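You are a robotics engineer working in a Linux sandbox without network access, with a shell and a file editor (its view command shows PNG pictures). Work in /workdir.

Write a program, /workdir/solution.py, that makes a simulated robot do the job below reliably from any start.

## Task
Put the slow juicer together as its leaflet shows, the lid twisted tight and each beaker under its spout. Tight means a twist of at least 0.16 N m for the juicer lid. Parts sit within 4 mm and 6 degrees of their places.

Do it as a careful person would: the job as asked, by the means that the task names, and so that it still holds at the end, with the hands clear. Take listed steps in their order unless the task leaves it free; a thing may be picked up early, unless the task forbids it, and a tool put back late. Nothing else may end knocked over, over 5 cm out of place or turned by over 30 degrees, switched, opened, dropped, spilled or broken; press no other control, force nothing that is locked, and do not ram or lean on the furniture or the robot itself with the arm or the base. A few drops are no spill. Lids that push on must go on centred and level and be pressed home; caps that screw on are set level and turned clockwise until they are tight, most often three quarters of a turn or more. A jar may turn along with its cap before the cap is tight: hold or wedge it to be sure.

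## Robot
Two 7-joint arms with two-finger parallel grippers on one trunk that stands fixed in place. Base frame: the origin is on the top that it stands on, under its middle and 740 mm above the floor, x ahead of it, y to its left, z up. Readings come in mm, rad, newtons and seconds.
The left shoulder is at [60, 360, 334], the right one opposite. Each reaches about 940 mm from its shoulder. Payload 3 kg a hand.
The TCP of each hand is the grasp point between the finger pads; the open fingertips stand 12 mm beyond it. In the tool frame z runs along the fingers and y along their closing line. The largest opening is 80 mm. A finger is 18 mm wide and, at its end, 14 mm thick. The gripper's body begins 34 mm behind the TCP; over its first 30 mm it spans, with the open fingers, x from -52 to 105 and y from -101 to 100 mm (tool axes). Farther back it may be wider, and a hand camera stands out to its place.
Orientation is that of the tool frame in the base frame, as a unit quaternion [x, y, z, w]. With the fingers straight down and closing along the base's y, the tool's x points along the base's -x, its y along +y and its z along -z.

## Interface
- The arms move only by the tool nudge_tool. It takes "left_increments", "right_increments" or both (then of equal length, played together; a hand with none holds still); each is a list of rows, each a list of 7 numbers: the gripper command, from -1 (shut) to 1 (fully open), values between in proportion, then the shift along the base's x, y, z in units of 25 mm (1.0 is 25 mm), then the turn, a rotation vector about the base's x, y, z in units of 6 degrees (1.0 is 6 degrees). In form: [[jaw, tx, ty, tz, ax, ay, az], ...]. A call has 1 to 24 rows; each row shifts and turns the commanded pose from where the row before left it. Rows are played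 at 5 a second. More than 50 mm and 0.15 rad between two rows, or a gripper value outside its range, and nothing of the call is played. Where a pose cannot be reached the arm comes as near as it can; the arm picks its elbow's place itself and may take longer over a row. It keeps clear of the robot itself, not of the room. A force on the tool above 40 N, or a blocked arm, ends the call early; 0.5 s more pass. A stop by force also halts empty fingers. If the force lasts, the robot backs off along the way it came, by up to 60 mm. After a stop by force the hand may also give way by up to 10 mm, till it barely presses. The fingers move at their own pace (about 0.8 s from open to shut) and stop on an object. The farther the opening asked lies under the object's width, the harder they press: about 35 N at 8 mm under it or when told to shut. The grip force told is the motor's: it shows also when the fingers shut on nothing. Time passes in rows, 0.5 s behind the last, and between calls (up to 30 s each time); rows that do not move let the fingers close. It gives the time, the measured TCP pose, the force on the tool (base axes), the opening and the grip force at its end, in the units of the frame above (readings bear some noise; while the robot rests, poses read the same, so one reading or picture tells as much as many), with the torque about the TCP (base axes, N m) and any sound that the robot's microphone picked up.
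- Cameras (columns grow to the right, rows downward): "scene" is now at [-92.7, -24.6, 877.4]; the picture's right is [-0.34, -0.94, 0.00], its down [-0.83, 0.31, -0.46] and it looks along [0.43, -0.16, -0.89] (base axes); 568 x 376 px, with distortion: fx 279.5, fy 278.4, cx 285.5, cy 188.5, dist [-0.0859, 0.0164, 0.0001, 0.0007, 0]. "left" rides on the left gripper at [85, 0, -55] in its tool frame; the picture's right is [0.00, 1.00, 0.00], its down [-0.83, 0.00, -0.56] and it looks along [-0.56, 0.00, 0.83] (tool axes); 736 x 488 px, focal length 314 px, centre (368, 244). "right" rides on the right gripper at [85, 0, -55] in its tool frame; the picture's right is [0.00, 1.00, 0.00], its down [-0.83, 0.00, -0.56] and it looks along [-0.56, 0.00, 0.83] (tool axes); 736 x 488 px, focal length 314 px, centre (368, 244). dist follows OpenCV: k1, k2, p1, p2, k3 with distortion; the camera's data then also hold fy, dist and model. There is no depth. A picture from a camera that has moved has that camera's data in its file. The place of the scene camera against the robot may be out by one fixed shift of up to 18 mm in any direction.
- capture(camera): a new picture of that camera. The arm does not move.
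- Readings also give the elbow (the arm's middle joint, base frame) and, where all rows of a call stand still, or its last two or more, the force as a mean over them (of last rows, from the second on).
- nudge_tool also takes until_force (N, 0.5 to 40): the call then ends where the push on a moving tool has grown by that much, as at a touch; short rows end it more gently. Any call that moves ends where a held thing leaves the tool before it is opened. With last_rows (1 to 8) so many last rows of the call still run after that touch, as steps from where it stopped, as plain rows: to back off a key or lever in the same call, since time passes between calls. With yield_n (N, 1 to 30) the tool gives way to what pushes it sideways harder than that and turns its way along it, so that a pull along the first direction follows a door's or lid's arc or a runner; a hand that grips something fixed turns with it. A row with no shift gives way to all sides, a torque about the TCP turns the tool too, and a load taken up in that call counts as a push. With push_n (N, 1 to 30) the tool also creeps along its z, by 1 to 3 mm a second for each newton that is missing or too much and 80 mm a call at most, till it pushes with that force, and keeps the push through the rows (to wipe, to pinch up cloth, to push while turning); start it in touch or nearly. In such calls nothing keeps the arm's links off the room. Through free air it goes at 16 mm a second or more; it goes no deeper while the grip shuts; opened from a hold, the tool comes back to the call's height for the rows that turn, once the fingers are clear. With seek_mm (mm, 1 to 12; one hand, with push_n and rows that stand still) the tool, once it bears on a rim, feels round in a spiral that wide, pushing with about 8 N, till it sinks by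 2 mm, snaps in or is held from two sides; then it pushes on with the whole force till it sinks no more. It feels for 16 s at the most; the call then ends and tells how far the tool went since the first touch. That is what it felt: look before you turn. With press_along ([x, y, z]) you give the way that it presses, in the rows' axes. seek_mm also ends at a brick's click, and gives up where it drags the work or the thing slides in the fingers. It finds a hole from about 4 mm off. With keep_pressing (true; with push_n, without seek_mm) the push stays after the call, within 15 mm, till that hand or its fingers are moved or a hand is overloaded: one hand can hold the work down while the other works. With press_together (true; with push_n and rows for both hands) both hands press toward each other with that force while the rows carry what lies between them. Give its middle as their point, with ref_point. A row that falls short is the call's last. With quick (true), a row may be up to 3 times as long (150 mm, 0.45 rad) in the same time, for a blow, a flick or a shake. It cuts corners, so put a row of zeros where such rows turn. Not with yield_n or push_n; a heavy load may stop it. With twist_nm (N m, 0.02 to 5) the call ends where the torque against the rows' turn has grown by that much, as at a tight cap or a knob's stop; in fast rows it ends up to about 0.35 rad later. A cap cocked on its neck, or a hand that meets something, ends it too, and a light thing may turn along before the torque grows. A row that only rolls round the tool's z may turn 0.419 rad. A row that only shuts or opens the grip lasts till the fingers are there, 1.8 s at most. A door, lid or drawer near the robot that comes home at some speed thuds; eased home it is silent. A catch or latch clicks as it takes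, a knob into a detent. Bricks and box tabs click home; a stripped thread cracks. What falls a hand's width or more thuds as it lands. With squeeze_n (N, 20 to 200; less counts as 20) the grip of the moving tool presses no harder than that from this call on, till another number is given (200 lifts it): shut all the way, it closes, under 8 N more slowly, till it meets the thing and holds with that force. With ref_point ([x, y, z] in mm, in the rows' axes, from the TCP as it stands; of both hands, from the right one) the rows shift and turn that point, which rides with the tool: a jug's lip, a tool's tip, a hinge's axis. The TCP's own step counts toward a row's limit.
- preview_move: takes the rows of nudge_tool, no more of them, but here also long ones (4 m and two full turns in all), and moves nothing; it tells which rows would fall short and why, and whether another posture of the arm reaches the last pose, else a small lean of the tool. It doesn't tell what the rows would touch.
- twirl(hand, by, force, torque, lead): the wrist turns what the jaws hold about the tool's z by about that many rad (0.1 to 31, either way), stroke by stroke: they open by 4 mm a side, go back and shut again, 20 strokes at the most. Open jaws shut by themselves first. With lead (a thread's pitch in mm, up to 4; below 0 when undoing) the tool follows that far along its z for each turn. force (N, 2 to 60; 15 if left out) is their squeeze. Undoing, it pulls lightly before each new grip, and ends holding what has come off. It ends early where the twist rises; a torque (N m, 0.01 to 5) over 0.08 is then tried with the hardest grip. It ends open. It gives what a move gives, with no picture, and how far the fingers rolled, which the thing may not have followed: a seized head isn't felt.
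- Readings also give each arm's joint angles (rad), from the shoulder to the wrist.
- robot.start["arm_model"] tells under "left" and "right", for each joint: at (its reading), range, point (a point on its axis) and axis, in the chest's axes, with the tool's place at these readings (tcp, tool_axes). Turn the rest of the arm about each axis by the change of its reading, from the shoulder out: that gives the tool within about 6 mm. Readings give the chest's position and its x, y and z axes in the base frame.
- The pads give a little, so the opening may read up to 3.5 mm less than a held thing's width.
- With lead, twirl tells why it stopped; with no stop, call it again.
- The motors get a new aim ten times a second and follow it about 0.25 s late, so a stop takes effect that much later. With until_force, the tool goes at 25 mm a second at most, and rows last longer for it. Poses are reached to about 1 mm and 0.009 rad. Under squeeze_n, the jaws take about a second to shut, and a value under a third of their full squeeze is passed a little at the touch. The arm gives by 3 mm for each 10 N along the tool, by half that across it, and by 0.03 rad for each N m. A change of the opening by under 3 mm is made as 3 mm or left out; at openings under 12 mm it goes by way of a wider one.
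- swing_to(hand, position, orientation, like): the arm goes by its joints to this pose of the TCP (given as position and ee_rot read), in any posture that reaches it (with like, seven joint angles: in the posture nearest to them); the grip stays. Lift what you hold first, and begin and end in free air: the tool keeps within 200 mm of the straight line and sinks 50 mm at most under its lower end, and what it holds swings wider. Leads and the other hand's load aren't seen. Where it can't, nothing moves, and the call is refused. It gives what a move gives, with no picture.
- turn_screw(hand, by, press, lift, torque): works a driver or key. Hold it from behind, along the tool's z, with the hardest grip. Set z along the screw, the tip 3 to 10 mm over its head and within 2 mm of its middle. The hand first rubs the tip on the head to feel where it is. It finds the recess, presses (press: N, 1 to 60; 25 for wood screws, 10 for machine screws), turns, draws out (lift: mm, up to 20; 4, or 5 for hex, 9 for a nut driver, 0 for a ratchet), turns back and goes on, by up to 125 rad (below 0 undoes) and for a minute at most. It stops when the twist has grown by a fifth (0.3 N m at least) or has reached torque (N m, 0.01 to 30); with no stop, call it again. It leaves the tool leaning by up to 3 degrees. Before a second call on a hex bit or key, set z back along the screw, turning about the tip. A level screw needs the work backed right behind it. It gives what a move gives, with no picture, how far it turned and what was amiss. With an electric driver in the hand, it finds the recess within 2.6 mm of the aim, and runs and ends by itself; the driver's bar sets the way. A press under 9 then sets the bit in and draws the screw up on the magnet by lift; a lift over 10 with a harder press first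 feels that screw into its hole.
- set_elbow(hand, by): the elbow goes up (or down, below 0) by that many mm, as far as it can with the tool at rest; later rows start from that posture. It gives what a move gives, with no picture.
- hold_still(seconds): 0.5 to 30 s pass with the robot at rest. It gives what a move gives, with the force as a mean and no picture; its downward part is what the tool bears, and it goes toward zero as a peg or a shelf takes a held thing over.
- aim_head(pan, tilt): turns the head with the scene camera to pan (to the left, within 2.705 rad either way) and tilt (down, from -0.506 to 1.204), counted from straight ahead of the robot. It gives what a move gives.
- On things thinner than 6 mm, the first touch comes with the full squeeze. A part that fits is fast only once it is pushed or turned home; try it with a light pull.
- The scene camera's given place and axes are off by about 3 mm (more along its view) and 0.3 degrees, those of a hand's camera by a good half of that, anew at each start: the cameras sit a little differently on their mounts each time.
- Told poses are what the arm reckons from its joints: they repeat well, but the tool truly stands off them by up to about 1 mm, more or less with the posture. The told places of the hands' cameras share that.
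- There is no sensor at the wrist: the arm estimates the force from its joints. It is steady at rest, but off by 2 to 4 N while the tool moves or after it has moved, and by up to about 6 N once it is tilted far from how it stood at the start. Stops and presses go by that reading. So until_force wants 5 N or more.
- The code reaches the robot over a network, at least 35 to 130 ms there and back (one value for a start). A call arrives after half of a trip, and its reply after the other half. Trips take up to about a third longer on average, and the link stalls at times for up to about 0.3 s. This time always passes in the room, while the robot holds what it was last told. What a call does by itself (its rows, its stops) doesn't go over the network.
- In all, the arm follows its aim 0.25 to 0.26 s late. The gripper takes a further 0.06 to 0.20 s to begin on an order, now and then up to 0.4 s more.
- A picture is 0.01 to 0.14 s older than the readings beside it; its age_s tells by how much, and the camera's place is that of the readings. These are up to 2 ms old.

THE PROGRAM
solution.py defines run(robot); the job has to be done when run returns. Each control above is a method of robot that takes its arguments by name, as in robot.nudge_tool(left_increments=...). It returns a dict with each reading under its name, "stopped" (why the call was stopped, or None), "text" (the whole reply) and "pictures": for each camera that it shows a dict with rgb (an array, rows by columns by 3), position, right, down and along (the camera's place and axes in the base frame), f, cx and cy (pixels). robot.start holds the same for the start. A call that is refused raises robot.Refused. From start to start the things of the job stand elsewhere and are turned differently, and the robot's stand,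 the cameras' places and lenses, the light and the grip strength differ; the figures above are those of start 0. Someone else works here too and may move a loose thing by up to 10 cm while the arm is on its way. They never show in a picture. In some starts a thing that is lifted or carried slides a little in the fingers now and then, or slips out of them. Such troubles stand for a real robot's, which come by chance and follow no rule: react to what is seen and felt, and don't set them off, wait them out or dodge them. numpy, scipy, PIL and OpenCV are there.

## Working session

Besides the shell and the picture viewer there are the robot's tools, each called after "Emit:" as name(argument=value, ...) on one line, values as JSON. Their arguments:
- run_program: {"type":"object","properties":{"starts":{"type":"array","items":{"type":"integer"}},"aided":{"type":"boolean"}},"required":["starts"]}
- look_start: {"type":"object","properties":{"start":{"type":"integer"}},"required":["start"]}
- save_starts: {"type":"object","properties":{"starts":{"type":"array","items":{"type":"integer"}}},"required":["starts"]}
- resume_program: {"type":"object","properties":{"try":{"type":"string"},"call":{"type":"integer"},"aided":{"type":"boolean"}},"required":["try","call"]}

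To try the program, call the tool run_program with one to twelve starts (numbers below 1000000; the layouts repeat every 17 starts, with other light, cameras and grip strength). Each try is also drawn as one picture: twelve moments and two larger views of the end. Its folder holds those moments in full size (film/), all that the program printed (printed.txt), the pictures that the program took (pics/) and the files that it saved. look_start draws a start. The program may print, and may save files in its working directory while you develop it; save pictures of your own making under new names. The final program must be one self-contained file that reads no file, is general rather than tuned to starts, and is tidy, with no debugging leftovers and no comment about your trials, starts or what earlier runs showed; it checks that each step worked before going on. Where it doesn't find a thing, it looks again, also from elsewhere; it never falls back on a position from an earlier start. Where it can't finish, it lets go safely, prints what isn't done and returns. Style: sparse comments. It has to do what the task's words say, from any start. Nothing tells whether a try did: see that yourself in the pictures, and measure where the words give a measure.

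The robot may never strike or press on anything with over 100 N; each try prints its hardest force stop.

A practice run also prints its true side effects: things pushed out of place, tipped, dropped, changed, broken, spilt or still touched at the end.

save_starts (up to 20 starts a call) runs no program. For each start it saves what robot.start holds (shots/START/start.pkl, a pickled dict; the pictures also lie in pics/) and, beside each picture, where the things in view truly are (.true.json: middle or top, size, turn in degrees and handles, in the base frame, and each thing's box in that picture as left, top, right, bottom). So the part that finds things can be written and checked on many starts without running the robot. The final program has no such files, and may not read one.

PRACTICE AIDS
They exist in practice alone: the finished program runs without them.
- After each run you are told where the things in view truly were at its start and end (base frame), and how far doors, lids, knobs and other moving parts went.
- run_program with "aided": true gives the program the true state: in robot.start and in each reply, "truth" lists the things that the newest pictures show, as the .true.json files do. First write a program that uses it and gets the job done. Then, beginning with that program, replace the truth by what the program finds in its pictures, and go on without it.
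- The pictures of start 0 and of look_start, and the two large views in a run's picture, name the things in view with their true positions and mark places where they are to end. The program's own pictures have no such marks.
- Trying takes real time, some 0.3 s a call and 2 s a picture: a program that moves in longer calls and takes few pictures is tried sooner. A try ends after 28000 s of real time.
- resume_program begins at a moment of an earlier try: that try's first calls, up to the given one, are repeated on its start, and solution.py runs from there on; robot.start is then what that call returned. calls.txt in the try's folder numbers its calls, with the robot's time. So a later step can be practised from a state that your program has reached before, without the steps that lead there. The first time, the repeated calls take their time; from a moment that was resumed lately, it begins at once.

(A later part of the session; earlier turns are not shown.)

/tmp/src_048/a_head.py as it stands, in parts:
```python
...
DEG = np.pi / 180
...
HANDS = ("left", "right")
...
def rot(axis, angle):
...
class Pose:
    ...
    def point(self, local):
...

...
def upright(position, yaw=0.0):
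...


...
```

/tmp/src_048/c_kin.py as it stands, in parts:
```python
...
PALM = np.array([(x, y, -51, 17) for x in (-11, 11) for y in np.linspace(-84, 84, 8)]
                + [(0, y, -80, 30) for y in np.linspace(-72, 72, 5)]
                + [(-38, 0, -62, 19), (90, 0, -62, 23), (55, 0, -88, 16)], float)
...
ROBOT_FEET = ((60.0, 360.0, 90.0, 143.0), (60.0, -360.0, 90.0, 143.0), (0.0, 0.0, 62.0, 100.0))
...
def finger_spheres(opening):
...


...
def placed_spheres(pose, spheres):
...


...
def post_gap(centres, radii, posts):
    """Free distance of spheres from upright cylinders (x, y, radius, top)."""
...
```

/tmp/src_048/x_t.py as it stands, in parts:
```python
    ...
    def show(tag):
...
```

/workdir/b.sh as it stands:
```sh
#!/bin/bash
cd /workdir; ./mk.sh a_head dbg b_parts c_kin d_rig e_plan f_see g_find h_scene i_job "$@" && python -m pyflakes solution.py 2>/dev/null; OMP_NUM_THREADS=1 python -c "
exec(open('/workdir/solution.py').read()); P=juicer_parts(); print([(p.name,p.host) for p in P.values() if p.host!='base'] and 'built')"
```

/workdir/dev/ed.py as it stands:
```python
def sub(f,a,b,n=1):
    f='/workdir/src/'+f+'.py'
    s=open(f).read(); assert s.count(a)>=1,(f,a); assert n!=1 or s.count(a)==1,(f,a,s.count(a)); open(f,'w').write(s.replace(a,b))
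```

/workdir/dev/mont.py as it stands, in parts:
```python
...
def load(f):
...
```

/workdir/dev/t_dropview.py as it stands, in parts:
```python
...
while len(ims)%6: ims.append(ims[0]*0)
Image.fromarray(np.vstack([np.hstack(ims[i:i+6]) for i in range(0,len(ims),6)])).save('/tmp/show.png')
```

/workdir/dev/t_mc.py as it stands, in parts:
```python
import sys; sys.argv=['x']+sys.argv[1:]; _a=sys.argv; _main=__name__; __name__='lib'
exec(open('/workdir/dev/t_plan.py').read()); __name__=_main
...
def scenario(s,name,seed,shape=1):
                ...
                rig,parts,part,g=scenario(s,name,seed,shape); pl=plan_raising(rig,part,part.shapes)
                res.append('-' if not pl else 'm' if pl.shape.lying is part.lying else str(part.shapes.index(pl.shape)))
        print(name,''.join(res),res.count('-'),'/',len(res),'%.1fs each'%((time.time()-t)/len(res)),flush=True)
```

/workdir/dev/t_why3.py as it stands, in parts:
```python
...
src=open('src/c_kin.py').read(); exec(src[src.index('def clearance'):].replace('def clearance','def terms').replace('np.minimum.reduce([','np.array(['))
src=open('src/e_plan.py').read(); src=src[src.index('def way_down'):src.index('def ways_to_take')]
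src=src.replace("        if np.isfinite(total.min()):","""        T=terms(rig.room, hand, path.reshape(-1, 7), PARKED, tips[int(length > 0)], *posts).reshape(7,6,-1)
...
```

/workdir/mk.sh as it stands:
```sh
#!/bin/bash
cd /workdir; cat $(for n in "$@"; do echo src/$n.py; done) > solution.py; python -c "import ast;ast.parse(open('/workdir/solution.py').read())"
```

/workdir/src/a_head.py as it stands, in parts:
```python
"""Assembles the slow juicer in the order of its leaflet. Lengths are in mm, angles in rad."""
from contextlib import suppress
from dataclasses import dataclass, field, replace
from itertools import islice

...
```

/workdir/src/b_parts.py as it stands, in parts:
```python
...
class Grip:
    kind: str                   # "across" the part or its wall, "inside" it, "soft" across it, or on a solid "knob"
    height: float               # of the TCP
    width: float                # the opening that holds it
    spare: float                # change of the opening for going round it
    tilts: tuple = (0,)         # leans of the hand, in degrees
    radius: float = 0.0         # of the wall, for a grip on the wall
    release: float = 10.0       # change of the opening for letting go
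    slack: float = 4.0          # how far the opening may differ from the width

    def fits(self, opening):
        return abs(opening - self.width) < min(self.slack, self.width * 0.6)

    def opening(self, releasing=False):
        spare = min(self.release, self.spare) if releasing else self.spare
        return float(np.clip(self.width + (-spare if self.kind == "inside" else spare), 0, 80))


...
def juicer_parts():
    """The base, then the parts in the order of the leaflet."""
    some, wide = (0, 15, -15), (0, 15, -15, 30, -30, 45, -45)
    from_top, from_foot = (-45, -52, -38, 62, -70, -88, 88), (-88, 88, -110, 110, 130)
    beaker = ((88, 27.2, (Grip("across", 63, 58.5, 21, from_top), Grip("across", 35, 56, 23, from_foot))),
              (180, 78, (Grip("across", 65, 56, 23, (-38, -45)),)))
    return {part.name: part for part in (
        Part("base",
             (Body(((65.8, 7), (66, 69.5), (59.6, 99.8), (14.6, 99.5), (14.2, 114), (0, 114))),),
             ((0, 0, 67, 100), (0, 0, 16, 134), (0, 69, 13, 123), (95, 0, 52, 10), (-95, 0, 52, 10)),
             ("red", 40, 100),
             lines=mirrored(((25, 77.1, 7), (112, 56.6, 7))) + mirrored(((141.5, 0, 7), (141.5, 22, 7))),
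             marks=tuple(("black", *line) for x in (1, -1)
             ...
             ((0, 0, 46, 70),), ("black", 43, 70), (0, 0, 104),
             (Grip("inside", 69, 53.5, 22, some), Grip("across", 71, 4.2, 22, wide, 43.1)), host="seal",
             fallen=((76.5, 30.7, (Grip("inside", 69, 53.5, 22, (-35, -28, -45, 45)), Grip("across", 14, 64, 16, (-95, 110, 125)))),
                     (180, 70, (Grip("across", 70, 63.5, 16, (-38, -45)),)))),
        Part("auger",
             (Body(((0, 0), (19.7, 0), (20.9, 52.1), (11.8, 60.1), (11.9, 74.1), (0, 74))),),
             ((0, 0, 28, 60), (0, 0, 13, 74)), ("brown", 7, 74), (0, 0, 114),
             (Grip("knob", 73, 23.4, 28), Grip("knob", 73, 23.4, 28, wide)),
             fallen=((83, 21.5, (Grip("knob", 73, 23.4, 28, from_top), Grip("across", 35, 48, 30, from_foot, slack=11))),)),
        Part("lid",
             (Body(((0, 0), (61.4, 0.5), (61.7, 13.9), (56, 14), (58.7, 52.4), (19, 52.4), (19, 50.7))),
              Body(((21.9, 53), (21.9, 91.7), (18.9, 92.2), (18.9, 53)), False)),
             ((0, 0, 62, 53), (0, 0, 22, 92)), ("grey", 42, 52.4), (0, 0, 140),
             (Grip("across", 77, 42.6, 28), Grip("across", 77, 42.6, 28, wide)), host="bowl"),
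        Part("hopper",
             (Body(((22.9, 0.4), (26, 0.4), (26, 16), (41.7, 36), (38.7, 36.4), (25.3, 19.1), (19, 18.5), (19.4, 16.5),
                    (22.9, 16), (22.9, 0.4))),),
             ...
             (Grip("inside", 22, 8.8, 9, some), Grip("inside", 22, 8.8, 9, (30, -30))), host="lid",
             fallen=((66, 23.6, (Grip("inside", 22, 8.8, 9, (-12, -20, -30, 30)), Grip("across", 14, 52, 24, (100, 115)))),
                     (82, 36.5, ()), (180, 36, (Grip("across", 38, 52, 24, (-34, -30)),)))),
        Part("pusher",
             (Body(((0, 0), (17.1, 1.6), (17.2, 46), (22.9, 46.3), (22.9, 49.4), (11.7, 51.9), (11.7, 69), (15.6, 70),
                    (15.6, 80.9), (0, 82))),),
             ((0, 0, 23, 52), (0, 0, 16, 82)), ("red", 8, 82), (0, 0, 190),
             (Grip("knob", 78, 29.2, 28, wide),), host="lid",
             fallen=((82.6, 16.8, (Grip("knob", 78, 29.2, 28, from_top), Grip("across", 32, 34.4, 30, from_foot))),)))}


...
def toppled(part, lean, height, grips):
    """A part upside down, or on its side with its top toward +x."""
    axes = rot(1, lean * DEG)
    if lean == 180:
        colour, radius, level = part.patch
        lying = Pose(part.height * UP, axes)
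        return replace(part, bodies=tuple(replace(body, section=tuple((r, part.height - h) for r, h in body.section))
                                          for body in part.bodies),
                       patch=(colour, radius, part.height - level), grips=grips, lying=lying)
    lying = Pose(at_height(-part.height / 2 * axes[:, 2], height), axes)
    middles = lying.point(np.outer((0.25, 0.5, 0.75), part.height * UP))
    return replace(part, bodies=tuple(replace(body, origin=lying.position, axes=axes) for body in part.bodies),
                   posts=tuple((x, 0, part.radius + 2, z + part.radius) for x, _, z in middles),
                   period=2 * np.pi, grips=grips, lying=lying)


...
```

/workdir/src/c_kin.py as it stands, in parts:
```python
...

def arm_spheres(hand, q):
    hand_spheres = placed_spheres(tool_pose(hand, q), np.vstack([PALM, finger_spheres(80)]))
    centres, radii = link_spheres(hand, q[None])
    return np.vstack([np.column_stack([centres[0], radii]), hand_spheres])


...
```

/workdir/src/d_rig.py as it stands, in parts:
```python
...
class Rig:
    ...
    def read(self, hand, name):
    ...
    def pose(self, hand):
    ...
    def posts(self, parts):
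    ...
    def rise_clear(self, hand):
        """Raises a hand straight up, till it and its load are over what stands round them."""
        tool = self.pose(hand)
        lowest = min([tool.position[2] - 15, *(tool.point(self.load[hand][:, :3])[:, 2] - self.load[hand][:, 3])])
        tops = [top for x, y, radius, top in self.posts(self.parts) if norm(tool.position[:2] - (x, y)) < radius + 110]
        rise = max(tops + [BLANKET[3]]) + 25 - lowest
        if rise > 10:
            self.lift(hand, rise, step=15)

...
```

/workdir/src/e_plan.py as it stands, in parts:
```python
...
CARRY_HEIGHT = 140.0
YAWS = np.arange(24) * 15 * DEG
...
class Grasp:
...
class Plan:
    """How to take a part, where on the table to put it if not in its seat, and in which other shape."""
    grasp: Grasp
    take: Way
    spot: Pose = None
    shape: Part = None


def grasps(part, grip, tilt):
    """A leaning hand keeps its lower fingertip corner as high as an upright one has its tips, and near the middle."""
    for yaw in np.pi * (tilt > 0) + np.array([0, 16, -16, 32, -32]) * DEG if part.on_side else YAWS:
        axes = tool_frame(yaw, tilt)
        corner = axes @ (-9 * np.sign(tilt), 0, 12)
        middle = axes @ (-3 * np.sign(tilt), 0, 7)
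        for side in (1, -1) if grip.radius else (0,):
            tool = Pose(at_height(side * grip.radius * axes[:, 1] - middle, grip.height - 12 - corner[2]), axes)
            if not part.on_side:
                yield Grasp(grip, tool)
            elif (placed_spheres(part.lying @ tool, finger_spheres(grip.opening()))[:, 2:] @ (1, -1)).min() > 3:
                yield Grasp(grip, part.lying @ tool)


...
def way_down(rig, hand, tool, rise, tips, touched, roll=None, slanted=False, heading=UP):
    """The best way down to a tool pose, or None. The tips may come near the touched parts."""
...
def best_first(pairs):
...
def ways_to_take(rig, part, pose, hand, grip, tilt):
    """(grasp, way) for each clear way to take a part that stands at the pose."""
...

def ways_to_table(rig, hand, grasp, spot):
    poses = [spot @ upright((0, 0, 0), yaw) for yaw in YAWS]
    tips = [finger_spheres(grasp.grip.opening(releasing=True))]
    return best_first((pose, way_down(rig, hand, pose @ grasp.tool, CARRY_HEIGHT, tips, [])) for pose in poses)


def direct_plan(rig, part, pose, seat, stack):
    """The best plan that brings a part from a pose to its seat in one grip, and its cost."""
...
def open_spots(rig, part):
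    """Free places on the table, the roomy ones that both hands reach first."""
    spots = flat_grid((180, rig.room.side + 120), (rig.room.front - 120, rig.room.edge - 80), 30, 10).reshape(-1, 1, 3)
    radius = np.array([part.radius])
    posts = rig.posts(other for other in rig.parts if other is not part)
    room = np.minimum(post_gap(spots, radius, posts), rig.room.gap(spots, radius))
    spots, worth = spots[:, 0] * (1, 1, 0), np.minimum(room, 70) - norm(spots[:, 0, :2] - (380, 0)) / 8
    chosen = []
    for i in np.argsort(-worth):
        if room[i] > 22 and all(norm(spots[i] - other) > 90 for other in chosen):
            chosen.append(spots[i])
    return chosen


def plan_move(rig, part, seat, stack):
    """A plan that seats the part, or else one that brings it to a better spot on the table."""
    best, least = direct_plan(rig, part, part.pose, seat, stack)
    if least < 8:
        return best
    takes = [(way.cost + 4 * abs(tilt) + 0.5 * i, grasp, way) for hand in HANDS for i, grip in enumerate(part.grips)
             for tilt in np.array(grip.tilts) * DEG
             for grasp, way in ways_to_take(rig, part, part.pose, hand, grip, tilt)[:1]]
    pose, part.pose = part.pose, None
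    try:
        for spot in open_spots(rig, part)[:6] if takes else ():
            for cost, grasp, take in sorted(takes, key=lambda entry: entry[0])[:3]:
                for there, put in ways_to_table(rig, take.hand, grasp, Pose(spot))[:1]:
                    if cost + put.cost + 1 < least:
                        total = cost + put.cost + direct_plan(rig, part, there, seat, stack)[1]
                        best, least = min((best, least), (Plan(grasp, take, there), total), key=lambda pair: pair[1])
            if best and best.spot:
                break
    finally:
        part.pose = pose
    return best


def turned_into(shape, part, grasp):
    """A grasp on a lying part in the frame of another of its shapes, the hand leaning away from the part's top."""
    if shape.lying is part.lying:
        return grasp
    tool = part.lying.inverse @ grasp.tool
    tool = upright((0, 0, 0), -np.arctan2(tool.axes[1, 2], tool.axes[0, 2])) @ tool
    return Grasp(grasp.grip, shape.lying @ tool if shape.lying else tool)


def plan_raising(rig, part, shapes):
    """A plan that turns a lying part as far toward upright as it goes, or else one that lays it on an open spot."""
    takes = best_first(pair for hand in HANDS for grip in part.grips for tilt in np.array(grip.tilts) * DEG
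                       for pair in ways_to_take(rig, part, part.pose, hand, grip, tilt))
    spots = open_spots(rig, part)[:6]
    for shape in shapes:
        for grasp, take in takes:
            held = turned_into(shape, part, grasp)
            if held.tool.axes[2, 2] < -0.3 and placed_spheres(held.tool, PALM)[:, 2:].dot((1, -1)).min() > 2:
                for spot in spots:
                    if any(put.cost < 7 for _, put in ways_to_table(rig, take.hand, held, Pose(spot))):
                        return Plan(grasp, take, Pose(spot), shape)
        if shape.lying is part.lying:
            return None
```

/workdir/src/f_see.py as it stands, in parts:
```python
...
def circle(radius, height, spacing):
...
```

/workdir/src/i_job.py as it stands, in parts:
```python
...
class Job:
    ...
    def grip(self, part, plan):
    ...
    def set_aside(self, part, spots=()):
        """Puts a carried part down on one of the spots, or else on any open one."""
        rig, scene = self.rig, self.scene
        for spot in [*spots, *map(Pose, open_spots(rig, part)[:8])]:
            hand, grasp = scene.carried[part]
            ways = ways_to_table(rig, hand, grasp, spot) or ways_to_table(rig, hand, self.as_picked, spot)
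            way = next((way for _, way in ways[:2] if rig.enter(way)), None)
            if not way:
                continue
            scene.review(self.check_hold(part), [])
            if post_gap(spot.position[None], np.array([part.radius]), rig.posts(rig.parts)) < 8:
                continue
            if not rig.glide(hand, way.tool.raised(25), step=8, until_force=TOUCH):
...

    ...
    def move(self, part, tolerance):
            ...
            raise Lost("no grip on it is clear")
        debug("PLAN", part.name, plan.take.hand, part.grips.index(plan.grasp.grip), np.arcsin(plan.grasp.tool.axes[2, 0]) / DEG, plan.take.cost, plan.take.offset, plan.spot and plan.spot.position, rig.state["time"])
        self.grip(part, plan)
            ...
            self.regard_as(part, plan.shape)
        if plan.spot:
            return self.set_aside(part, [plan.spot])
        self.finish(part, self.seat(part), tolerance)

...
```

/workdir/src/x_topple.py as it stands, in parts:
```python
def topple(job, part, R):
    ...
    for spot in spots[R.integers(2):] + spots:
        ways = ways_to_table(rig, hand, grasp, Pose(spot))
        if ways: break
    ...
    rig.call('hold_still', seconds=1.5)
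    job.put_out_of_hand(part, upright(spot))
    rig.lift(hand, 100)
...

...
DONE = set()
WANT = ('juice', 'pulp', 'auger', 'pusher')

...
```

```bash
cd /workdir && python - <<'E'
exec(open('/workdir/dev/ed.py').read())
s=open('src/e_plan.py').read()
i=s.index('def turned_into')
s=s[:i]+'''def turned_into(shape, part, grasp):
    """A grasp on a lying part in the frame of another of its shapes, the hand leaning away from the part's top."""
    tool = part.lying.inverse @ grasp.tool
    tool = upright((0, 0, 0), -np.arctan2(tool.axes[1, 2], tool.axes[0, 2])) @ tool
    return Grasp(grasp.grip, shape.lying @ tool if shape.lying else tool)


def all_takes(rig, part, pose, grips):
    return best_first(pair for hand in HANDS for grip in grips for tilt in np.array(grip.tilts) * DEG
                      for pair in ways_to_take(rig, part, pose, hand, grip, tilt))


def plan_turning(rig, part, pose, shapes):
    """A plan that gives a part that lies at the pose the first of the shapes that it can be given."""
    takes, spots = all_takes(rig, part, pose, part.grips[:1]), open_spots(rig, part)[:6]
    for shape in shapes:
        for grasp, take in takes:
            held = turned_into(shape, part, grasp)
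            if held.tool.axes[2, 2] < -0.3 and lowest(placed_spheres(held.tool, PALM)) > 2:
                for places in spots:
                    if any(put.cost < 7 for _, put in ways_to_table(rig, take.hand, held, places)):
                        return Plan(grasp, take, places, shape)
    return None


def plan_raising(rig, part, shapes):
    """A plan that turns a lying part as far toward upright as it goes, or else one that lays it where it can be turned."""
    shapes = list(takewhile(lambda shape: shape.lying is not part.lying, shapes))
    plan = plan_turning(rig, part, part.pose, shapes)
    if plan:
        return plan
    takes = all_takes(rig, part, part.pose, part.grips)[:3]
    with lifted(part):
        for places in open_spots(rig, part)[:4]:
            for grasp, take in takes:
                for there, put in ways_to_table(rig, take.hand, grasp, places[::3]):
                    turning = put.cost < 7 and plan_turning(rig, part, there, shapes)
                    if turning and turning.take.cost < 5:
                        return Plan(grasp, take, [there])
    return None
'''
open('src/e_plan.py','w').write(s)
sub('e_plan','''    """How to take a part, where on the table to put it if not in its seat, and in which other shape."""
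    grasp: Grasp
    take: Way
    spot: Pose = None
''','''    """How to take a part, the poses on the table to put it in if not in its seat, and in which other shape."""
    grasp: Grasp
    take: Way
    places: list = None
''')
sub('e_plan','''            elif (placed_spheres(part.lying @ tool, finger_spheres(grip.opening()))[:, 2:] @ (1, -1)).min() > 3:
''','''            elif lowest(placed_spheres(part.lying @ tool, finger_spheres(grip.opening()))) > 3:
''')
sub('e_plan','''def ways_to_table(rig, hand, grasp, spot):
    poses = [spot @ upright((0, 0, 0), yaw) for yaw in YAWS]
    tips = [finger_spheres(grasp.grip.opening(releasing=True))]
    return best_first((pose, way_down(rig, hand, pose @ grasp.tool, CARRY_HEIGHT, tips, [])) for pose in poses)
''','''def ways_to_table(rig, hand, grasp, places):
    tips = [finger_spheres(grasp.grip.opening(releasing=True))]
    return best_first((pose, way_down(rig, hand, pose @ grasp.tool, CARRY_HEIGHT, tips, [])) for pose in places)
''')
sub('e_plan','''    """Free places on the table, the roomy ones that both hands reach first."""''','''    """Free spots on the table, each as poses in all turns; the roomy ones that both hands reach come first."""''')
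sub('e_plan','''            chosen.append(spots[i])
    return chosen
''','''            chosen.append(spots[i])
    return [[upright(spot, yaw) for yaw in YAWS] for spot in chosen]


@contextmanager
def lifted(part):
    """Plans as if the part were off the table."""
    pose, part.pose = part.pose, None
    try:
        yield
    finally:
        part.pose = pose
''')
sub('e_plan','''    pose, part.pose = part.pose, None
    try:
        for spot in open_spots(rig, part)[:6] if takes else ():
            for cost, grasp, take in sorted(takes, key=lambda entry: entry[0])[:3]:
                for there, put in ways_to_table(rig, take.hand, grasp, Pose(spot))[:1]:
                    if cost + put.cost + 1 < least:
                        total = cost + put.cost + direct_plan(rig, part, there, seat, stack)[1]
                        best, least = min((best, least), (Plan(grasp, take, there), total), key=lambda pair: pair[1])
            if best and best.spot:
                break
    finally:
        part.pose = pose
    return best
''','''    with lifted(part):
        for places in open_spots(rig, part)[:6]:
            for cost, grasp, take in sorted(takes, key=lambda entry: entry[0])[:3]:
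                for there, put in ways_to_table(rig, take.hand, grasp, places)[:1]:
                    if cost + put.cost + 1 < least:
                        total = cost + put.cost + direct_plan(rig, part, there, seat, stack)[1]
                        if total < least:
                            best, least = Plan(grasp, take, places), total
            if best and best.places:
                break
    return best
''')
sub('c_kin','''def arm_spheres(hand, q):''','''def lowest(spheres):
    return (spheres[:, 2] - spheres[:, 3]).min()


def arm_spheres(hand, q):''')
sub('d_rig','''        lowest = min([tool.position[2] - 15, *(tool.point(self.load[hand][:, :3])[:, 2] - self.load[hand][:, 3])])
''','''        bottom = lowest(placed_spheres(tool, np.vstack([(0, 0, 0, 15), self.load[hand]])))
''')
sub('d_rig','''+ 25 - lowest
''','''+ 25 - bottom
''')
sub('a_head','from contextlib import suppress','from contextlib import contextmanager, suppress')
sub('a_head','import islice','import islice, takewhile')
sub('i_job','''        for spot in [*spots, *map(Pose, open_spots(rig, part)[:8])]:
            hand, grasp = scene.carried[part]
            ways = ways_to_table(rig, hand, grasp, spot) or ways_to_table(rig, hand, self.as_picked, spot)
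''','''        for places in [*spots, *open_spots(rig, part)[:8]]:
            hand, grasp = scene.carried[part]
            ways = ways_to_table(rig, hand, grasp, places) or ways_to_table(rig, hand, self.as_picked, places)
''')
sub('i_job','post_gap(spot.position[None]','post_gap(places[0].position[None]')
sub('i_job','''        if plan.spot:
            return self.set_aside(part, [plan.spot])''','''        if plan.places:
            return self.set_aside(part, [plan.places])''')
sub('i_job','plan.spot and plan.spot.position','plan.places and plan.places[0].position')
sub('x_topple','ways_to_table(rig, hand, grasp, Pose(spot))','ways_to_table(rig, hand, grasp, spot)')
sub('x_topple','upright(spot))','spot[0])')
s=open('dev/t_mc.py').read().replace("'m' if pl.shape.lying is part.lying","'m' if not pl.shape"); open('dev/t_mc.py','w').write(s)
E
grep -n "\.spot\b" dev/t_plan.py src/*.py | grep -v "scene.spot\|self.spot"; ./b.sh x_topple; export OMP_NUM_THREADS=1; (python dev/t_mc.py 'pulp,sieve,auger,sieve!' 2 > /tmp/mc1.txt 2>&1 &) ; timeout 560 python dev/t_mc.py 'hopper,juice,pusher,strainer!' 2 > /tmp/mc2.txt 2>&1; sleep 15; cat /tmp/mc1.txt /tmp/mc2.txt
```

```text
dev/t_plan.py:20:            if pl.spot is None:
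dev/t_plan.py:24:            txt+=f' {n}:RELAY g{p.grips.index(pl.grasp.grip)} {pl.take.hand[0]}{-tilt:.0f}/{pl.take.cost:.1f}{pl.take.offset[:2].round()}{p.pose.position[:2]}>{pl.spot.position[:2]}'; p.pose=pl.spot
built
pulp m000-m00mm-0000m0000000m00-m0m0000 3 / 34 0.8s each
sieve -0mmm000000000m000m0-m-0000000--00 5 / 34 0.7s each
auger -mm00m00m00m00000m00mm-00-000000m- 4 / 34 1.2s each
sieve 1111111111111-11111111-11111111111 2 / 34 0.6s each
hopper 0mm0m0000m0000mm0-00mm0m00000m000m 1 / 34 0.8s each
juice 0m0--0m00---m00mm00-mm-00m-00-0m0- 10 / 34 0.8s each
pusher 00m00--000000mmm0000mmm000-0000000 3 / 34 0.8s each
strainer -1--11m-m11111111---11-111-1111111 9 / 34 6.1s each
```

```bash
cd /workdir && python - <<'E'
exec(open('/workdir/dev/ed.py').read())
sub('b_parts','''                       patch=(colour, radius, part.height - level), grips=grips, lying=lying)
''','''                       patch=(colour, radius, part.height - level), lying=lying,
                       grips=(*grips, replace(grips[0], tilts=(0, 15, -15))))
''')
s=open('dev/t_plan.py').read().replace("pl.spot is None","pl.places is None").replace("{pl.spot.position[:2]}'; p.pose=pl.spot","{pl.places[0].position[:2]}'; p.pose=pl.places[0]"); open('dev/t_plan.py','w').write(s)
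E
./b.sh x_topple; export OMP_NUM_THREADS=1; (timeout 500 python dev/t_plan.py > /tmp/mc1.txt 2>&1 &) ; timeout 560 python dev/t_mc.py 'strainer!' 2 > /tmp/mc2.txt 2>&1; sleep 5; cut -c1-200 /tmp/mc1.txt | tail -20; cat /tmp/mc2.txt
```

```text
built
strainer m1--11mmm11111111-mm11-111m1111111 4 / 34 11.3s each
```

```bash
cd /workdir && cat /tmp/mc1.txt | cut -c1-250 | tail -20; tail -12 dev/t_plan.py; python - <<'E'
exec(open('/workdir/dev/ed.py').read())
sub('x_topple', "WANT = ('juice', 'pulp', 'auger', 'pusher')", "WANT = ('juice', 'sieve', 'pusher')")
E
./b.sh x_topple
```

```text
        seat=parts['base'].pose@upright(p.seat)
        for k in range(2):
            pl=plan_move(rig,p,seat,stack)
            if pl is None: txt+=f' {n}:NONE{p.pose.position[:2]}'; break
            tilt=np.degrees(np.arcsin(-pl.grasp.tool.axes[2,0]))
            if pl.places is None:
                old=p.pose; p.pose=None; put=ways_to_seat(rig,p,pl.take.hand,pl.grasp,seat,stack)[0][1]; p.pose=old
                if pl.take.cost+put.cost>5 or abs(tilt)>1 or k: txt+=f' {n}:{pl.take.hand[0]}{-tilt:.0f}/{pl.take.cost:.1f}/{put.cost:.1f}'
                break
            txt+=f' {n}:RELAY g{p.grips.index(pl.grasp.grip)} {pl.take.hand[0]}{-tilt:.0f}/{pl.take.cost:.1f}{pl.take.offset[:2].round()}{p.pose.position[:2]}>{pl.places[0].position[:2]}'; p.pose=pl.places[0]
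        p.pose=seat; stack.append(p)
    print(s,f'{time.time()-t0:.0f}s',txt,flush=True)
built
```

Emit:
run_program(starts=[2,7,10], aided=true)

```text
start 2: the program ran to its end; ended at 640 s after 421 calls; force stops 0; side effects: none; picture: runs/059_start2/film.png
truly, at the start (base frame, mm): juicer base middle [459.0, -40.0, 67.0], turned 6.0 degrees; juice beaker middle [415.0, 419.0, 38.0], turned -35.0 degrees; foam strainer middle [373.0, 517.0, 12.0], turned -100.0 degrees; pulp beaker middle [263.0, 415.0, 40.0], turned 73.0 degrees; shaft seal middle [233.0, -9.0, 5.0], turned -20.0 degrees; wiper cage middle [95.0, 192.0, 29.0], turned 27.0 degrees; pusher middle [336.0, -419.0, 41.0], turned 116.0 degrees; sieve cone middle [229.0, -293.0, 35.0], turned -88.0 degrees; auger middle [185.0, -159.0, 37.0], turned 167.0 degrees; juicing bowl middle [413.0, 199.0, 25.0], turned -111.0 degrees; hopper middle [458.0, -464.0, 18.0], turned -12.0 degrees; juicer lid middle [517.0, -274.0, 46.0], turned 125.0 degrees; juicer leaflet middle [636.0, 285.0, 133.0], turned -90.0 degrees
truly, at the end (base frame, mm): juicer base middle [459.0, -40.0, 67.0], turned 6.0 degrees; juice beaker middle [360.0, -203.0, 38.0], turned -87.0 degrees; foam strainer middle [373.0, 517.0, 12.0], turned -100.0 degrees; pulp beaker middle [263.0, 415.0, 40.0], turned 73.0 degrees; shaft seal middle [233.0, -9.0, 5.0], turned -20.0 degrees; wiper cage middle [95.0, 192.0, 29.0], turned 27.0 degrees; pusher middle [65.0, 94.0, 23.0], turned 91.0 degrees; sieve cone middle [209.0, -324.0, 35.0], turned 40.0 degrees; auger middle [185.0, -159.0, 37.0], turned 167.0 degrees; juicing bowl middle [413.0, 199.0, 25.0], turned -111.0 degrees; hopper middle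 [458.0, -464.0, 18.0], turned -12.0 degrees; juicer lid middle [517.0, -274.0, 46.0], turned 125.0 degrees
juice: toppled by the harness
sieve: toppled by the harness
pusher: toppled by the harness
pusher: no grip on it is clear
pusher: no grip on it is clear
pusher: no grip on it is clear
pusher: no grip on it is clear
pusher: no grip on it is clear
pusher: no grip on it is clear

start 7: the program ran to its end; ended at 267 s after 158 calls; force stops 0; side effects: none; picture: runs/059_start7/film.png
truly, at the start (base frame, mm): juicer base middle [351.0, -156.0, 67.0], turned -92.0 degrees; juice beaker middle [465.0, 317.0, 38.0], turned 160.0 degrees; foam strainer middle [212.0, 38.0, 12.0], turned 175.0 degrees; pulp beaker middle [312.0, 317.0, 40.0], turned 153.0 degrees; shaft seal middle [208.0, -79.0, 5.0], turned 8.0 degrees; wiper cage middle [135.0, 160.0, 29.0], turned -1.0 degrees; pusher middle [145.0, -255.0, 41.0], turned -129.0 degrees; auger middle [365.0, -459.0, 37.0], turned -130.0 degrees; juicing bowl middle [416.0, 129.0, 25.0], turned 3.0 degrees; hopper middle [444.0, -562.0, 18.0], turned -99.0 degrees; juicer lid middle [539.0, -276.0, 46.0], turned 102.0 degrees; juicer leaflet middle [636.0, 85.0, 133.0], turned -90.0 degrees
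truly, at the end (base frame, mm): juicer base middle [351.0, -156.0, 67.0], turned -92.0 degrees; juice beaker middle [211.0, -374.0, 38.0], turned 35.0 degrees; foam strainer middle [200.0, 35.0, 12.0], turned 168.0 degrees; pulp beaker middle [312.0, 317.0, 40.0], turned 153.0 degrees; shaft seal middle [208.0, -79.0, 5.0], turned 8.0 degrees; wiper cage middle [135.0, 160.0, 29.0], turned -1.0 degrees; pusher middle [145.0, -255.0, 41.0], turned -129.0 degrees; sieve cone middle [100.0, -499.0, 35.0], turned 9.0 degrees; auger middle [365.0, -459.0, 37.0], turned -130.0 degrees; juicing bowl middle [416.0, 129.0, 25.0], turned 3.0 degrees; hopper middle [444.0, -562.0, 18.0], turned -99.0 degrees; juicer lid middle [539.0, -276.0, 46.0], turned 102.0 degrees
juice: toppled by the harness
sieve: toppled by the harness
pusher: toppled by the harness

start 10: the program ran to its end; ended at 710 s after 450 calls; force stops 0; side effects: none; picture: runs/059_start10/film.png
truly, at the start (base frame, mm): juicer base middle [408.0, -181.0, 67.0], turned 90.0 degrees; juice beaker middle [433.0, 309.0, 38.0], turned 66.0 degrees; foam strainer middle [174.0, 237.0, 12.0], turned -49.0 degrees; pulp beaker middle [278.0, 295.0, 40.0], turned 151.0 degrees; shaft seal middle [224.0, -75.0, 5.0], turned -157.0 degrees; wiper cage middle [231.0, 90.0, 29.0], turned -116.0 degrees; pusher middle [252.0, -290.0, 41.0], turned 144.0 degrees; sieve cone middle [248.0, -195.0, 35.0], turned -93.0 degrees; auger middle [271.0, -559.0, 37.0], turned 160.0 degrees; juicing bowl middle [440.0, 90.0, 25.0], turned -90.0 degrees; hopper middle [538.0, -629.0, 18.0], turned 13.0 degrees; juicer lid middle [441.0, -464.0, 46.0], turned -167.0 degrees; juicer leaflet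 middle [621.0, 91.0, 133.0], turned -90.0 degrees
truly, at the end (base frame, mm): juicer base middle [408.0, -181.0, 67.0], turned 90.0 degrees; juice beaker middle [600.0, -255.0, 38.0], turned -164.0 degrees; foam strainer middle [174.0, 237.0, 12.0], turned -49.0 degrees; pulp beaker middle [278.0, 295.0, 40.0], turned 151.0 degrees; shaft seal middle [224.0, -75.0, 5.0], turned -157.0 degrees; wiper cage middle [231.0, 90.0, 29.0], turned -116.0 degrees; pusher middle [318.0, 73.0, 23.0], turned 2.0 degrees; sieve cone middle [292.0, -234.0, 39.0], turned 95.0 degrees; auger middle [271.0, -559.0, 37.0], turned 160.0 degrees; juicing bowl middle [440.0, 90.0, 25.0], turned -90.0 degrees; hopper middle [538.0, -629.0, 18.0], turned 13.0 degrees; juicer lid middle [441.0, -464.0, 46.0], turned -167.0 degrees
juice: toppled by the harness
juice: it slipped out of the fingers
sieve: toppled by the harness
sieve: no grip on it is clear
sieve: no grip on it is clear
sieve: no grip on it is clear
sieve: no grip on it is clear
sieve: no grip on it is clear
sieve: no grip on it is clear
pusher: toppled by the harness
pusher: it slipped out of the fingers
pusher: no grip on it is clear
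pusher: no grip on it is clear
pusher: no grip on it is clear
pusher: no grip on it is clear
pusher: no grip on it is clear
```

```bash
cd /workdir && for s in 2 7 10; do echo == $s; grep "TOPPLED\|TROUBLE\|RECOV\|FAILED\|found\|PLAN\|STOP\|harness\|SLIP" runs/059_start$s/debug.txt | grep -v "toppled by" | cut -c1-110; done
```

```text
== 2
TOPPLED juice 21 70 [([251.0, 127.0, 38.0], 0)]
STOP nudge_tool {'until_force': 10} [[-1.0, 0.0, 0.0, -0.5063133572388079, -3.377543829050432e-10, -1.29629629
STOP nudge_tool {} [[1.0, 0.0, 0.0, 1.3333333333333335, 0.0, 0.0, 0.0]] stopped in row 2 (right hand): the arm
TOPPLED juice 24 70 [([351.0, -286.0, 29.0], 88)]
  26 found juice err [-0.2  0.2  9. ] yaw -89.53 tilt 88 True
PLAN juice right 0 17.2 2.14 [ 10.  -15.2 140. ] [240. 126.   0.] 202.8
  33 found juice err [-0.6 -1.1 10. ] yaw -90.25 tilt 88 True
PLAN juice left 0 34.33 0.67 [ 26.3 -10.4 140. ] [ 360. -204.    0.] 267.8
  38 RECOVERED juice err [  -0.5    0.3 -140. ] 334.2
TOPPLED sieve 43 45 [([345.0, -302.0, 39.0], 77)]
  45 found sieve err [ 0.5  0.2 -4. ] yaw 98.13 tilt 77 True
PLAN sieve right 0 29.73 1.05 [ 23.5  -9.5 140. ] [ 210. -324.    0.] 398.2
  50 RECOVERED sieve err [  -1.1   -1.6 -139. ] tilt 1 480.1
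TOPPLED pusher 53 70 [([65.0, 94.0, 23.0], 83)]
  55 found pusher err [-0.9 -0.3 18. ] yaw -88.72 tilt 83 True
TROUBLE pusher no grip on it is clear
  57 found pusher err [-0.9 -0.4 18. ] yaw -88.98 tilt 83 True
TROUBLE pusher no grip on it is clear
  59 found pusher err [-1.2 -0.1 18. ] yaw -89.23 tilt 83 True
TROUBLE pusher no grip on it is clear
  61 found pusher err [-1.1 -0.5 18. ] yaw -89.25 tilt 83 True
TROUBLE pusher no grip on it is clear
  63 found pusher err [-1.  -0.3 18. ] yaw -89.14 tilt 83 True
TROUBLE pusher no grip on it is clear
  65 found pusher err [-1.1 -0.3 18. ] yaw -89.13 tilt 83 True
TROUBLE pusher no grip on it is clear
  67 found pusher err [-1.1 -0.6 18. ] yaw -89.1 tilt 83 True
FAILED pusher the pusher could not be put in its place
== 7
TOPPLED juice 21 70 [([283.0, 34.0, 28.0], 88)]
  23 found juice err [ 0.2 -1.4 10. ] yaw -98.55 tilt 88 True
PLAN juice left 0 40.89 2.29 [-23.2 -22.  140. ] [ 210. -374.    0.] 165.0
  28 RECOVERED juice err [  -1.3    0.1 -141. ] 228.0
harness sieve IndexError('list index out of range')
  30 found sieve err [ 0.6  0.3 -0. ] False
  30 RECOVERED sieve err [ 0.6  0.3 -0. ] 242.0
harness pusher IndexError('list index out of range')
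  32 found pusher err [-0.3 -0.2 -0. ] False
  32 RECOVERED pusher err [-0.3 -0.2 -0. ] 262.2
== 10
TOPPLED juice 21 70 [([342.0, 11.0, 29.0], 88)]
  23 found juice err [0.4 0.4 9. ] yaw -94.56 tilt 88 True
PLAN juice left 1 0.08 1.46 [ -6.4 -10.6 140. ] [ 600. -254.    0.] 154.4
  30 found juice err [ 1.1  0.4 10. ] yaw -91.54 tilt 88 True
PLAN juice right 0 -24.85 0.89 [ -6.1 -21.8 140. ] [ 600. -374.    0.] 240.1
STOP nudge_tool {} [[-1.0, -0.04854281810183511, -0.17424368641540286, 0.3112599115772908, 0.0, 0.0, 0.0]] sto
SLIP juice 0.0 0.0 [ 598.6 -277.   140.2] ('truly', array([-201., -173.,  -17.]), -128.0)
TROUBLE juice it slipped out of the fingers
  36 found juice err [ 0.7  0.7 10. ] yaw -91.38 tilt 89 True
PLAN juice right 0 34.33 1.01 [ -9.3 -26.7 140. ] [ 600. -254.    0.] 271.5
  41 RECOVERED juice err [   1.8    1.5 -140. ] tilt 1 349.2
TOPPLED sieve 44 55 [([203.0, -164.0, 35.0], 0)]
TOPPLED sieve 47 55 [([292.0, -234.0, 39.0], 78)]
  49 found sieve err [-0.3  1.9 -4. ] yaw -81.83 tilt 78 True
TROUBLE sieve no grip on it is clear
  51 found sieve err [ 0.9 -0.2 -4. ] yaw -81.96 tilt 78 True
TROUBLE sieve no grip on it is clear
  53 found sieve err [ 0.8 -0.2 -4. ] yaw -81.92 tilt 78 True
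TROUBLE sieve no grip on it is clear
  55 found sieve err [ 0.8 -0.2 -4. ] yaw -81.89 tilt 78 True
TROUBLE sieve no grip on it is clear
  57 found sieve err [ 0.9 -0.2 -4. ] yaw -81.86 tilt 78 True
TROUBLE sieve no grip on it is clear
  59 found sieve err [ 0.9 -0.2 -4. ] yaw -81.88 tilt 78 True
TROUBLE sieve no grip on it is clear
  61 found sieve err [ 0.7 -0.3 -4. ] yaw -81.85 tilt 78 True
FAILED sieve the sieve could not be put in its place
TOPPLED pusher 64 70 [([320.0, 193.0, 23.0], 83)]
  66 found pusher err [ 1.1  0.2 18. ] yaw 91.17 tilt 83 True
PLAN pusher left 0 -5.48 3.27 [  7.1 -10.9 140. ] [330.  16.   0.] 589.2
  73 found pusher err [ 0.5  0.2 18. ] yaw 90.83 tilt 83 True
PLAN pusher left 0 29.04 1.21 [-10.6 -22.7 140. ] [ 270. -404.    0.] 638.4
STOP nudge_tool {} [[-1.0, 0.0, 0.0, 0.8210309040731554, 0.0, 0.0, 0.0]] stopped in row 5 (left hand): the hel
SLIP pusher 0.0 23.0 [320.   -4.4 139.5] ('truly', array([ 257.,   86., -207.]), -82.0)
TROUBLE pusher it slipped out of the fingers
  79 found pusher err [ 1.2  0.4 18. ] yaw 80.69 tilt 83 True
TROUBLE pusher no grip on it is clear
  81 found pusher err [-0.1  1.3 18. ] yaw 80.27 tilt 83 True
TROUBLE pusher no grip on it is clear
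  83 found pusher err [-0.1  1.4 18. ] yaw 80.47 tilt 83 True
TROUBLE pusher no grip on it is clear
  85 found pusher err [-0.2  1.3 18. ] yaw 80.39 tilt 83 True
TROUBLE pusher no grip on it is clear
  87 found pusher err [-0.3  1.3 18. ] yaw 80.29 tilt 83 True
TROUBLE pusher no grip on it is clear
FAILED pusher the pusher could not be put in its place
```

```bash
cd /workdir && cp src/e_plan.py /tmp/e_plan_before_skew.py && python - <<'E'
exec(open('/workdir/dev/ed.py').read())
sub('e_plan','''                yield Grasp(grip, part.lying @ tool)
''','''                tool = part.lying @ tool
                for skew in grip.skews:
                    yield Grasp(grip, Pose(tool.position, rot(2, skew * DEG) @ tool.axes))
''')
sub('b_parts','''    slack: float = 4.0          # how far the opening may differ from the width
''','''    slack: float = 4.0          # how far the opening may differ from the width
    skews: tuple = (0,)         # turns of the hand off a lying part, in degrees; the closing fingers swing the part round
''')
sub('b_parts','Grip("across", 35, 56, 23, from_foot)','Grip("across", 35, 56, 23, from_foot, skews=(0, 28, -28))')
sub('b_parts','Grip("across", 35, 48, 30, from_foot, slack=11)','Grip("across", 35, 48, 30, from_foot, slack=11, skews=(0, 28, -28))')
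sub('b_parts','Grip("across", 32, 34.4, 30, from_foot)','Grip("across", 32, 34.4, 45, from_foot, skews=(0, 25, -25, 45, -45))')
E
./b.sh x_topple; export OMP_NUM_THREADS=1; (python dev/t_mc.py 'pulp,auger' 2 > /tmp/mc1.txt 2>&1 &) ; timeout 560 python dev/t_mc.py 'juice,pusher' 2 > /tmp/mc2.txt 2>&1; sleep 15; cat /tmp/mc1.txt /tmp/mc2.txt
```

```text
built
pulp m000-m00mmm0000m0000000m00-m0m0000 2 / 34 0.8s each
auger -mm00m00m00m00000m00mm-00-000000m- 4 / 34 1.1s each
juice 0m0--0m00m-mm00mm00-mm-00m-00-0m0m 7 / 34 0.9s each
pusher 00m00m-000000m-m0000m-m000m0000000 3 / 34 0.7s each
```

```bash
cd /workdir && cp /tmp/e_plan_before_skew.py src/e_plan.py && python - <<'E'
import re
s=open('/workdir/src/b_parts.py').read()
s=re.sub(r', skews=\([^)]*\)','',s); s=re.sub(r'    skews: tuple.*\n','',s); s=s.replace('Grip("across", 32, 34.4, 45,','Grip("across", 32, 34.4, 30,')
open('/workdir/src/b_parts.py','w').write(s)
E
./b.sh x_topple; cat > dev/t_mc2.py <<'E'
import sys; _m=__name__; __name__='lib'
exec(open('/workdir/dev/t_mc.py').read().replace("_main=__name__","_main='lib'")); __name__=_m
IM=[]
for name in sys.argv[1].split(','):
    for s in range(17):
        for seed in range(2):
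            rig,parts,part,g=scenario(s,name,seed,1)
            if all_takes(rig,part,part.pose,part.grips): continue
            im=np.full((250,250,3),255,np.uint8); c=part.pose.position
            px=lambda p:(int(125-(p[1]-c[1])/2),int(125-(p[0]-c[0])/2))
            for x,y,r,t in rig.posts(p for p in parts.values() if p is not part)+list(ROBOT_FEET): cv2.circle(im,px((x,y)),int(r/2),(int(255-min(t,255)),)*3,1+int(t>70))
            R_=rig.room; cv2.line(im,px((R_.front,-2000)),px((R_.front,2000)),(255,0,0)); cv2.line(im,px((-2000,R_.side)),px((2000,R_.side)),(255,0,0))
            for a,b,f in R_.leaflets: cv2.rectangle(im,px((f,a)),px((f+200,b)),(0,160,0))
            P=part.pose@part.lying; cv2.arrowedLine(im,px(P.position),px(P.point((0,0,part.height))),(255,0,255),2)
            cv2.putText(im,f'{name} {s} {c[0]:.0f},{c[1]:.0f}',(3,12),0,.45,(0,0,200)); cv2.rectangle(im,(0,0),(249,249),(0,0,0)); IM.append(im)
from PIL import Image
while len(IM)%6: IM.append(IM[0]*0)
Image.fromarray(np.vstack([np.hstack(IM[i:i+6]) for i in range(0,len(IM),6)])).save('/tmp/show.png')
E
OMP_NUM_THREADS=1 python dev/t_mc2.py juice,pulp,sieve,auger,pusher
```

```text
built
```

View /tmp/show.png

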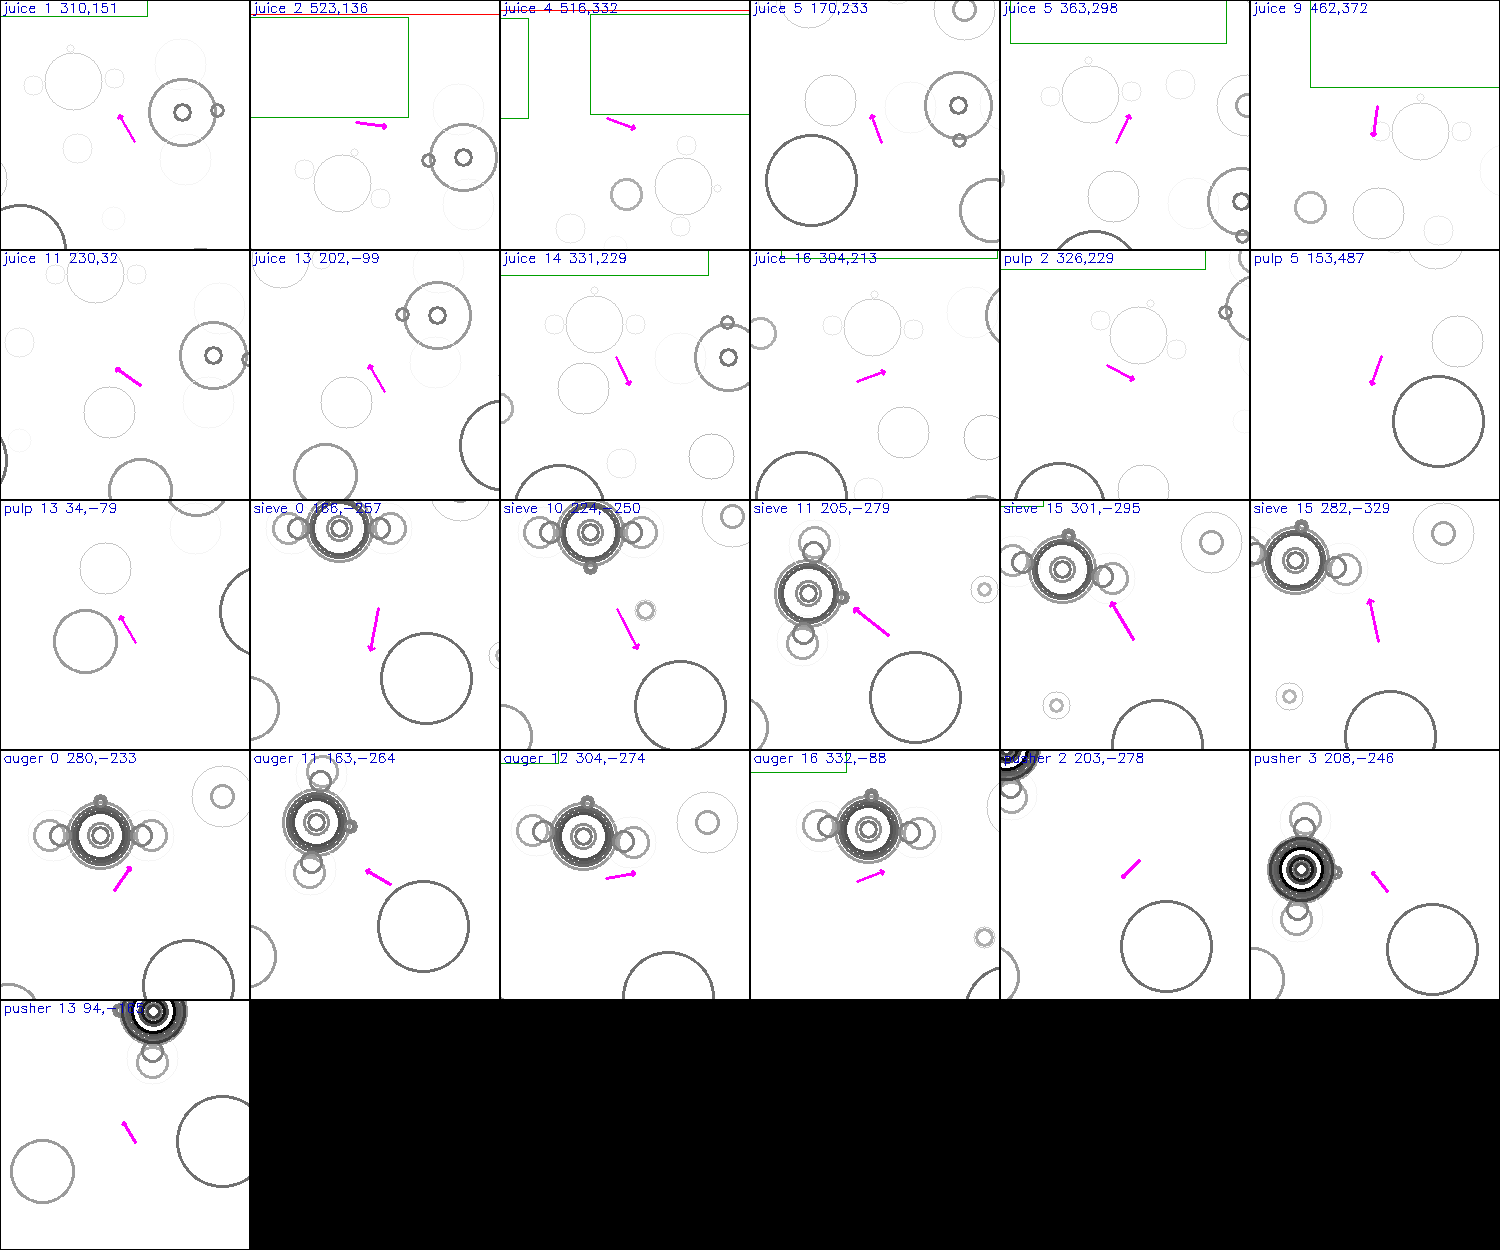

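```bash
cd /workdir && ./b.sh && rm -rf /tmp/src_060 && cp -r src /tmp/src_060
```

```text
built
```

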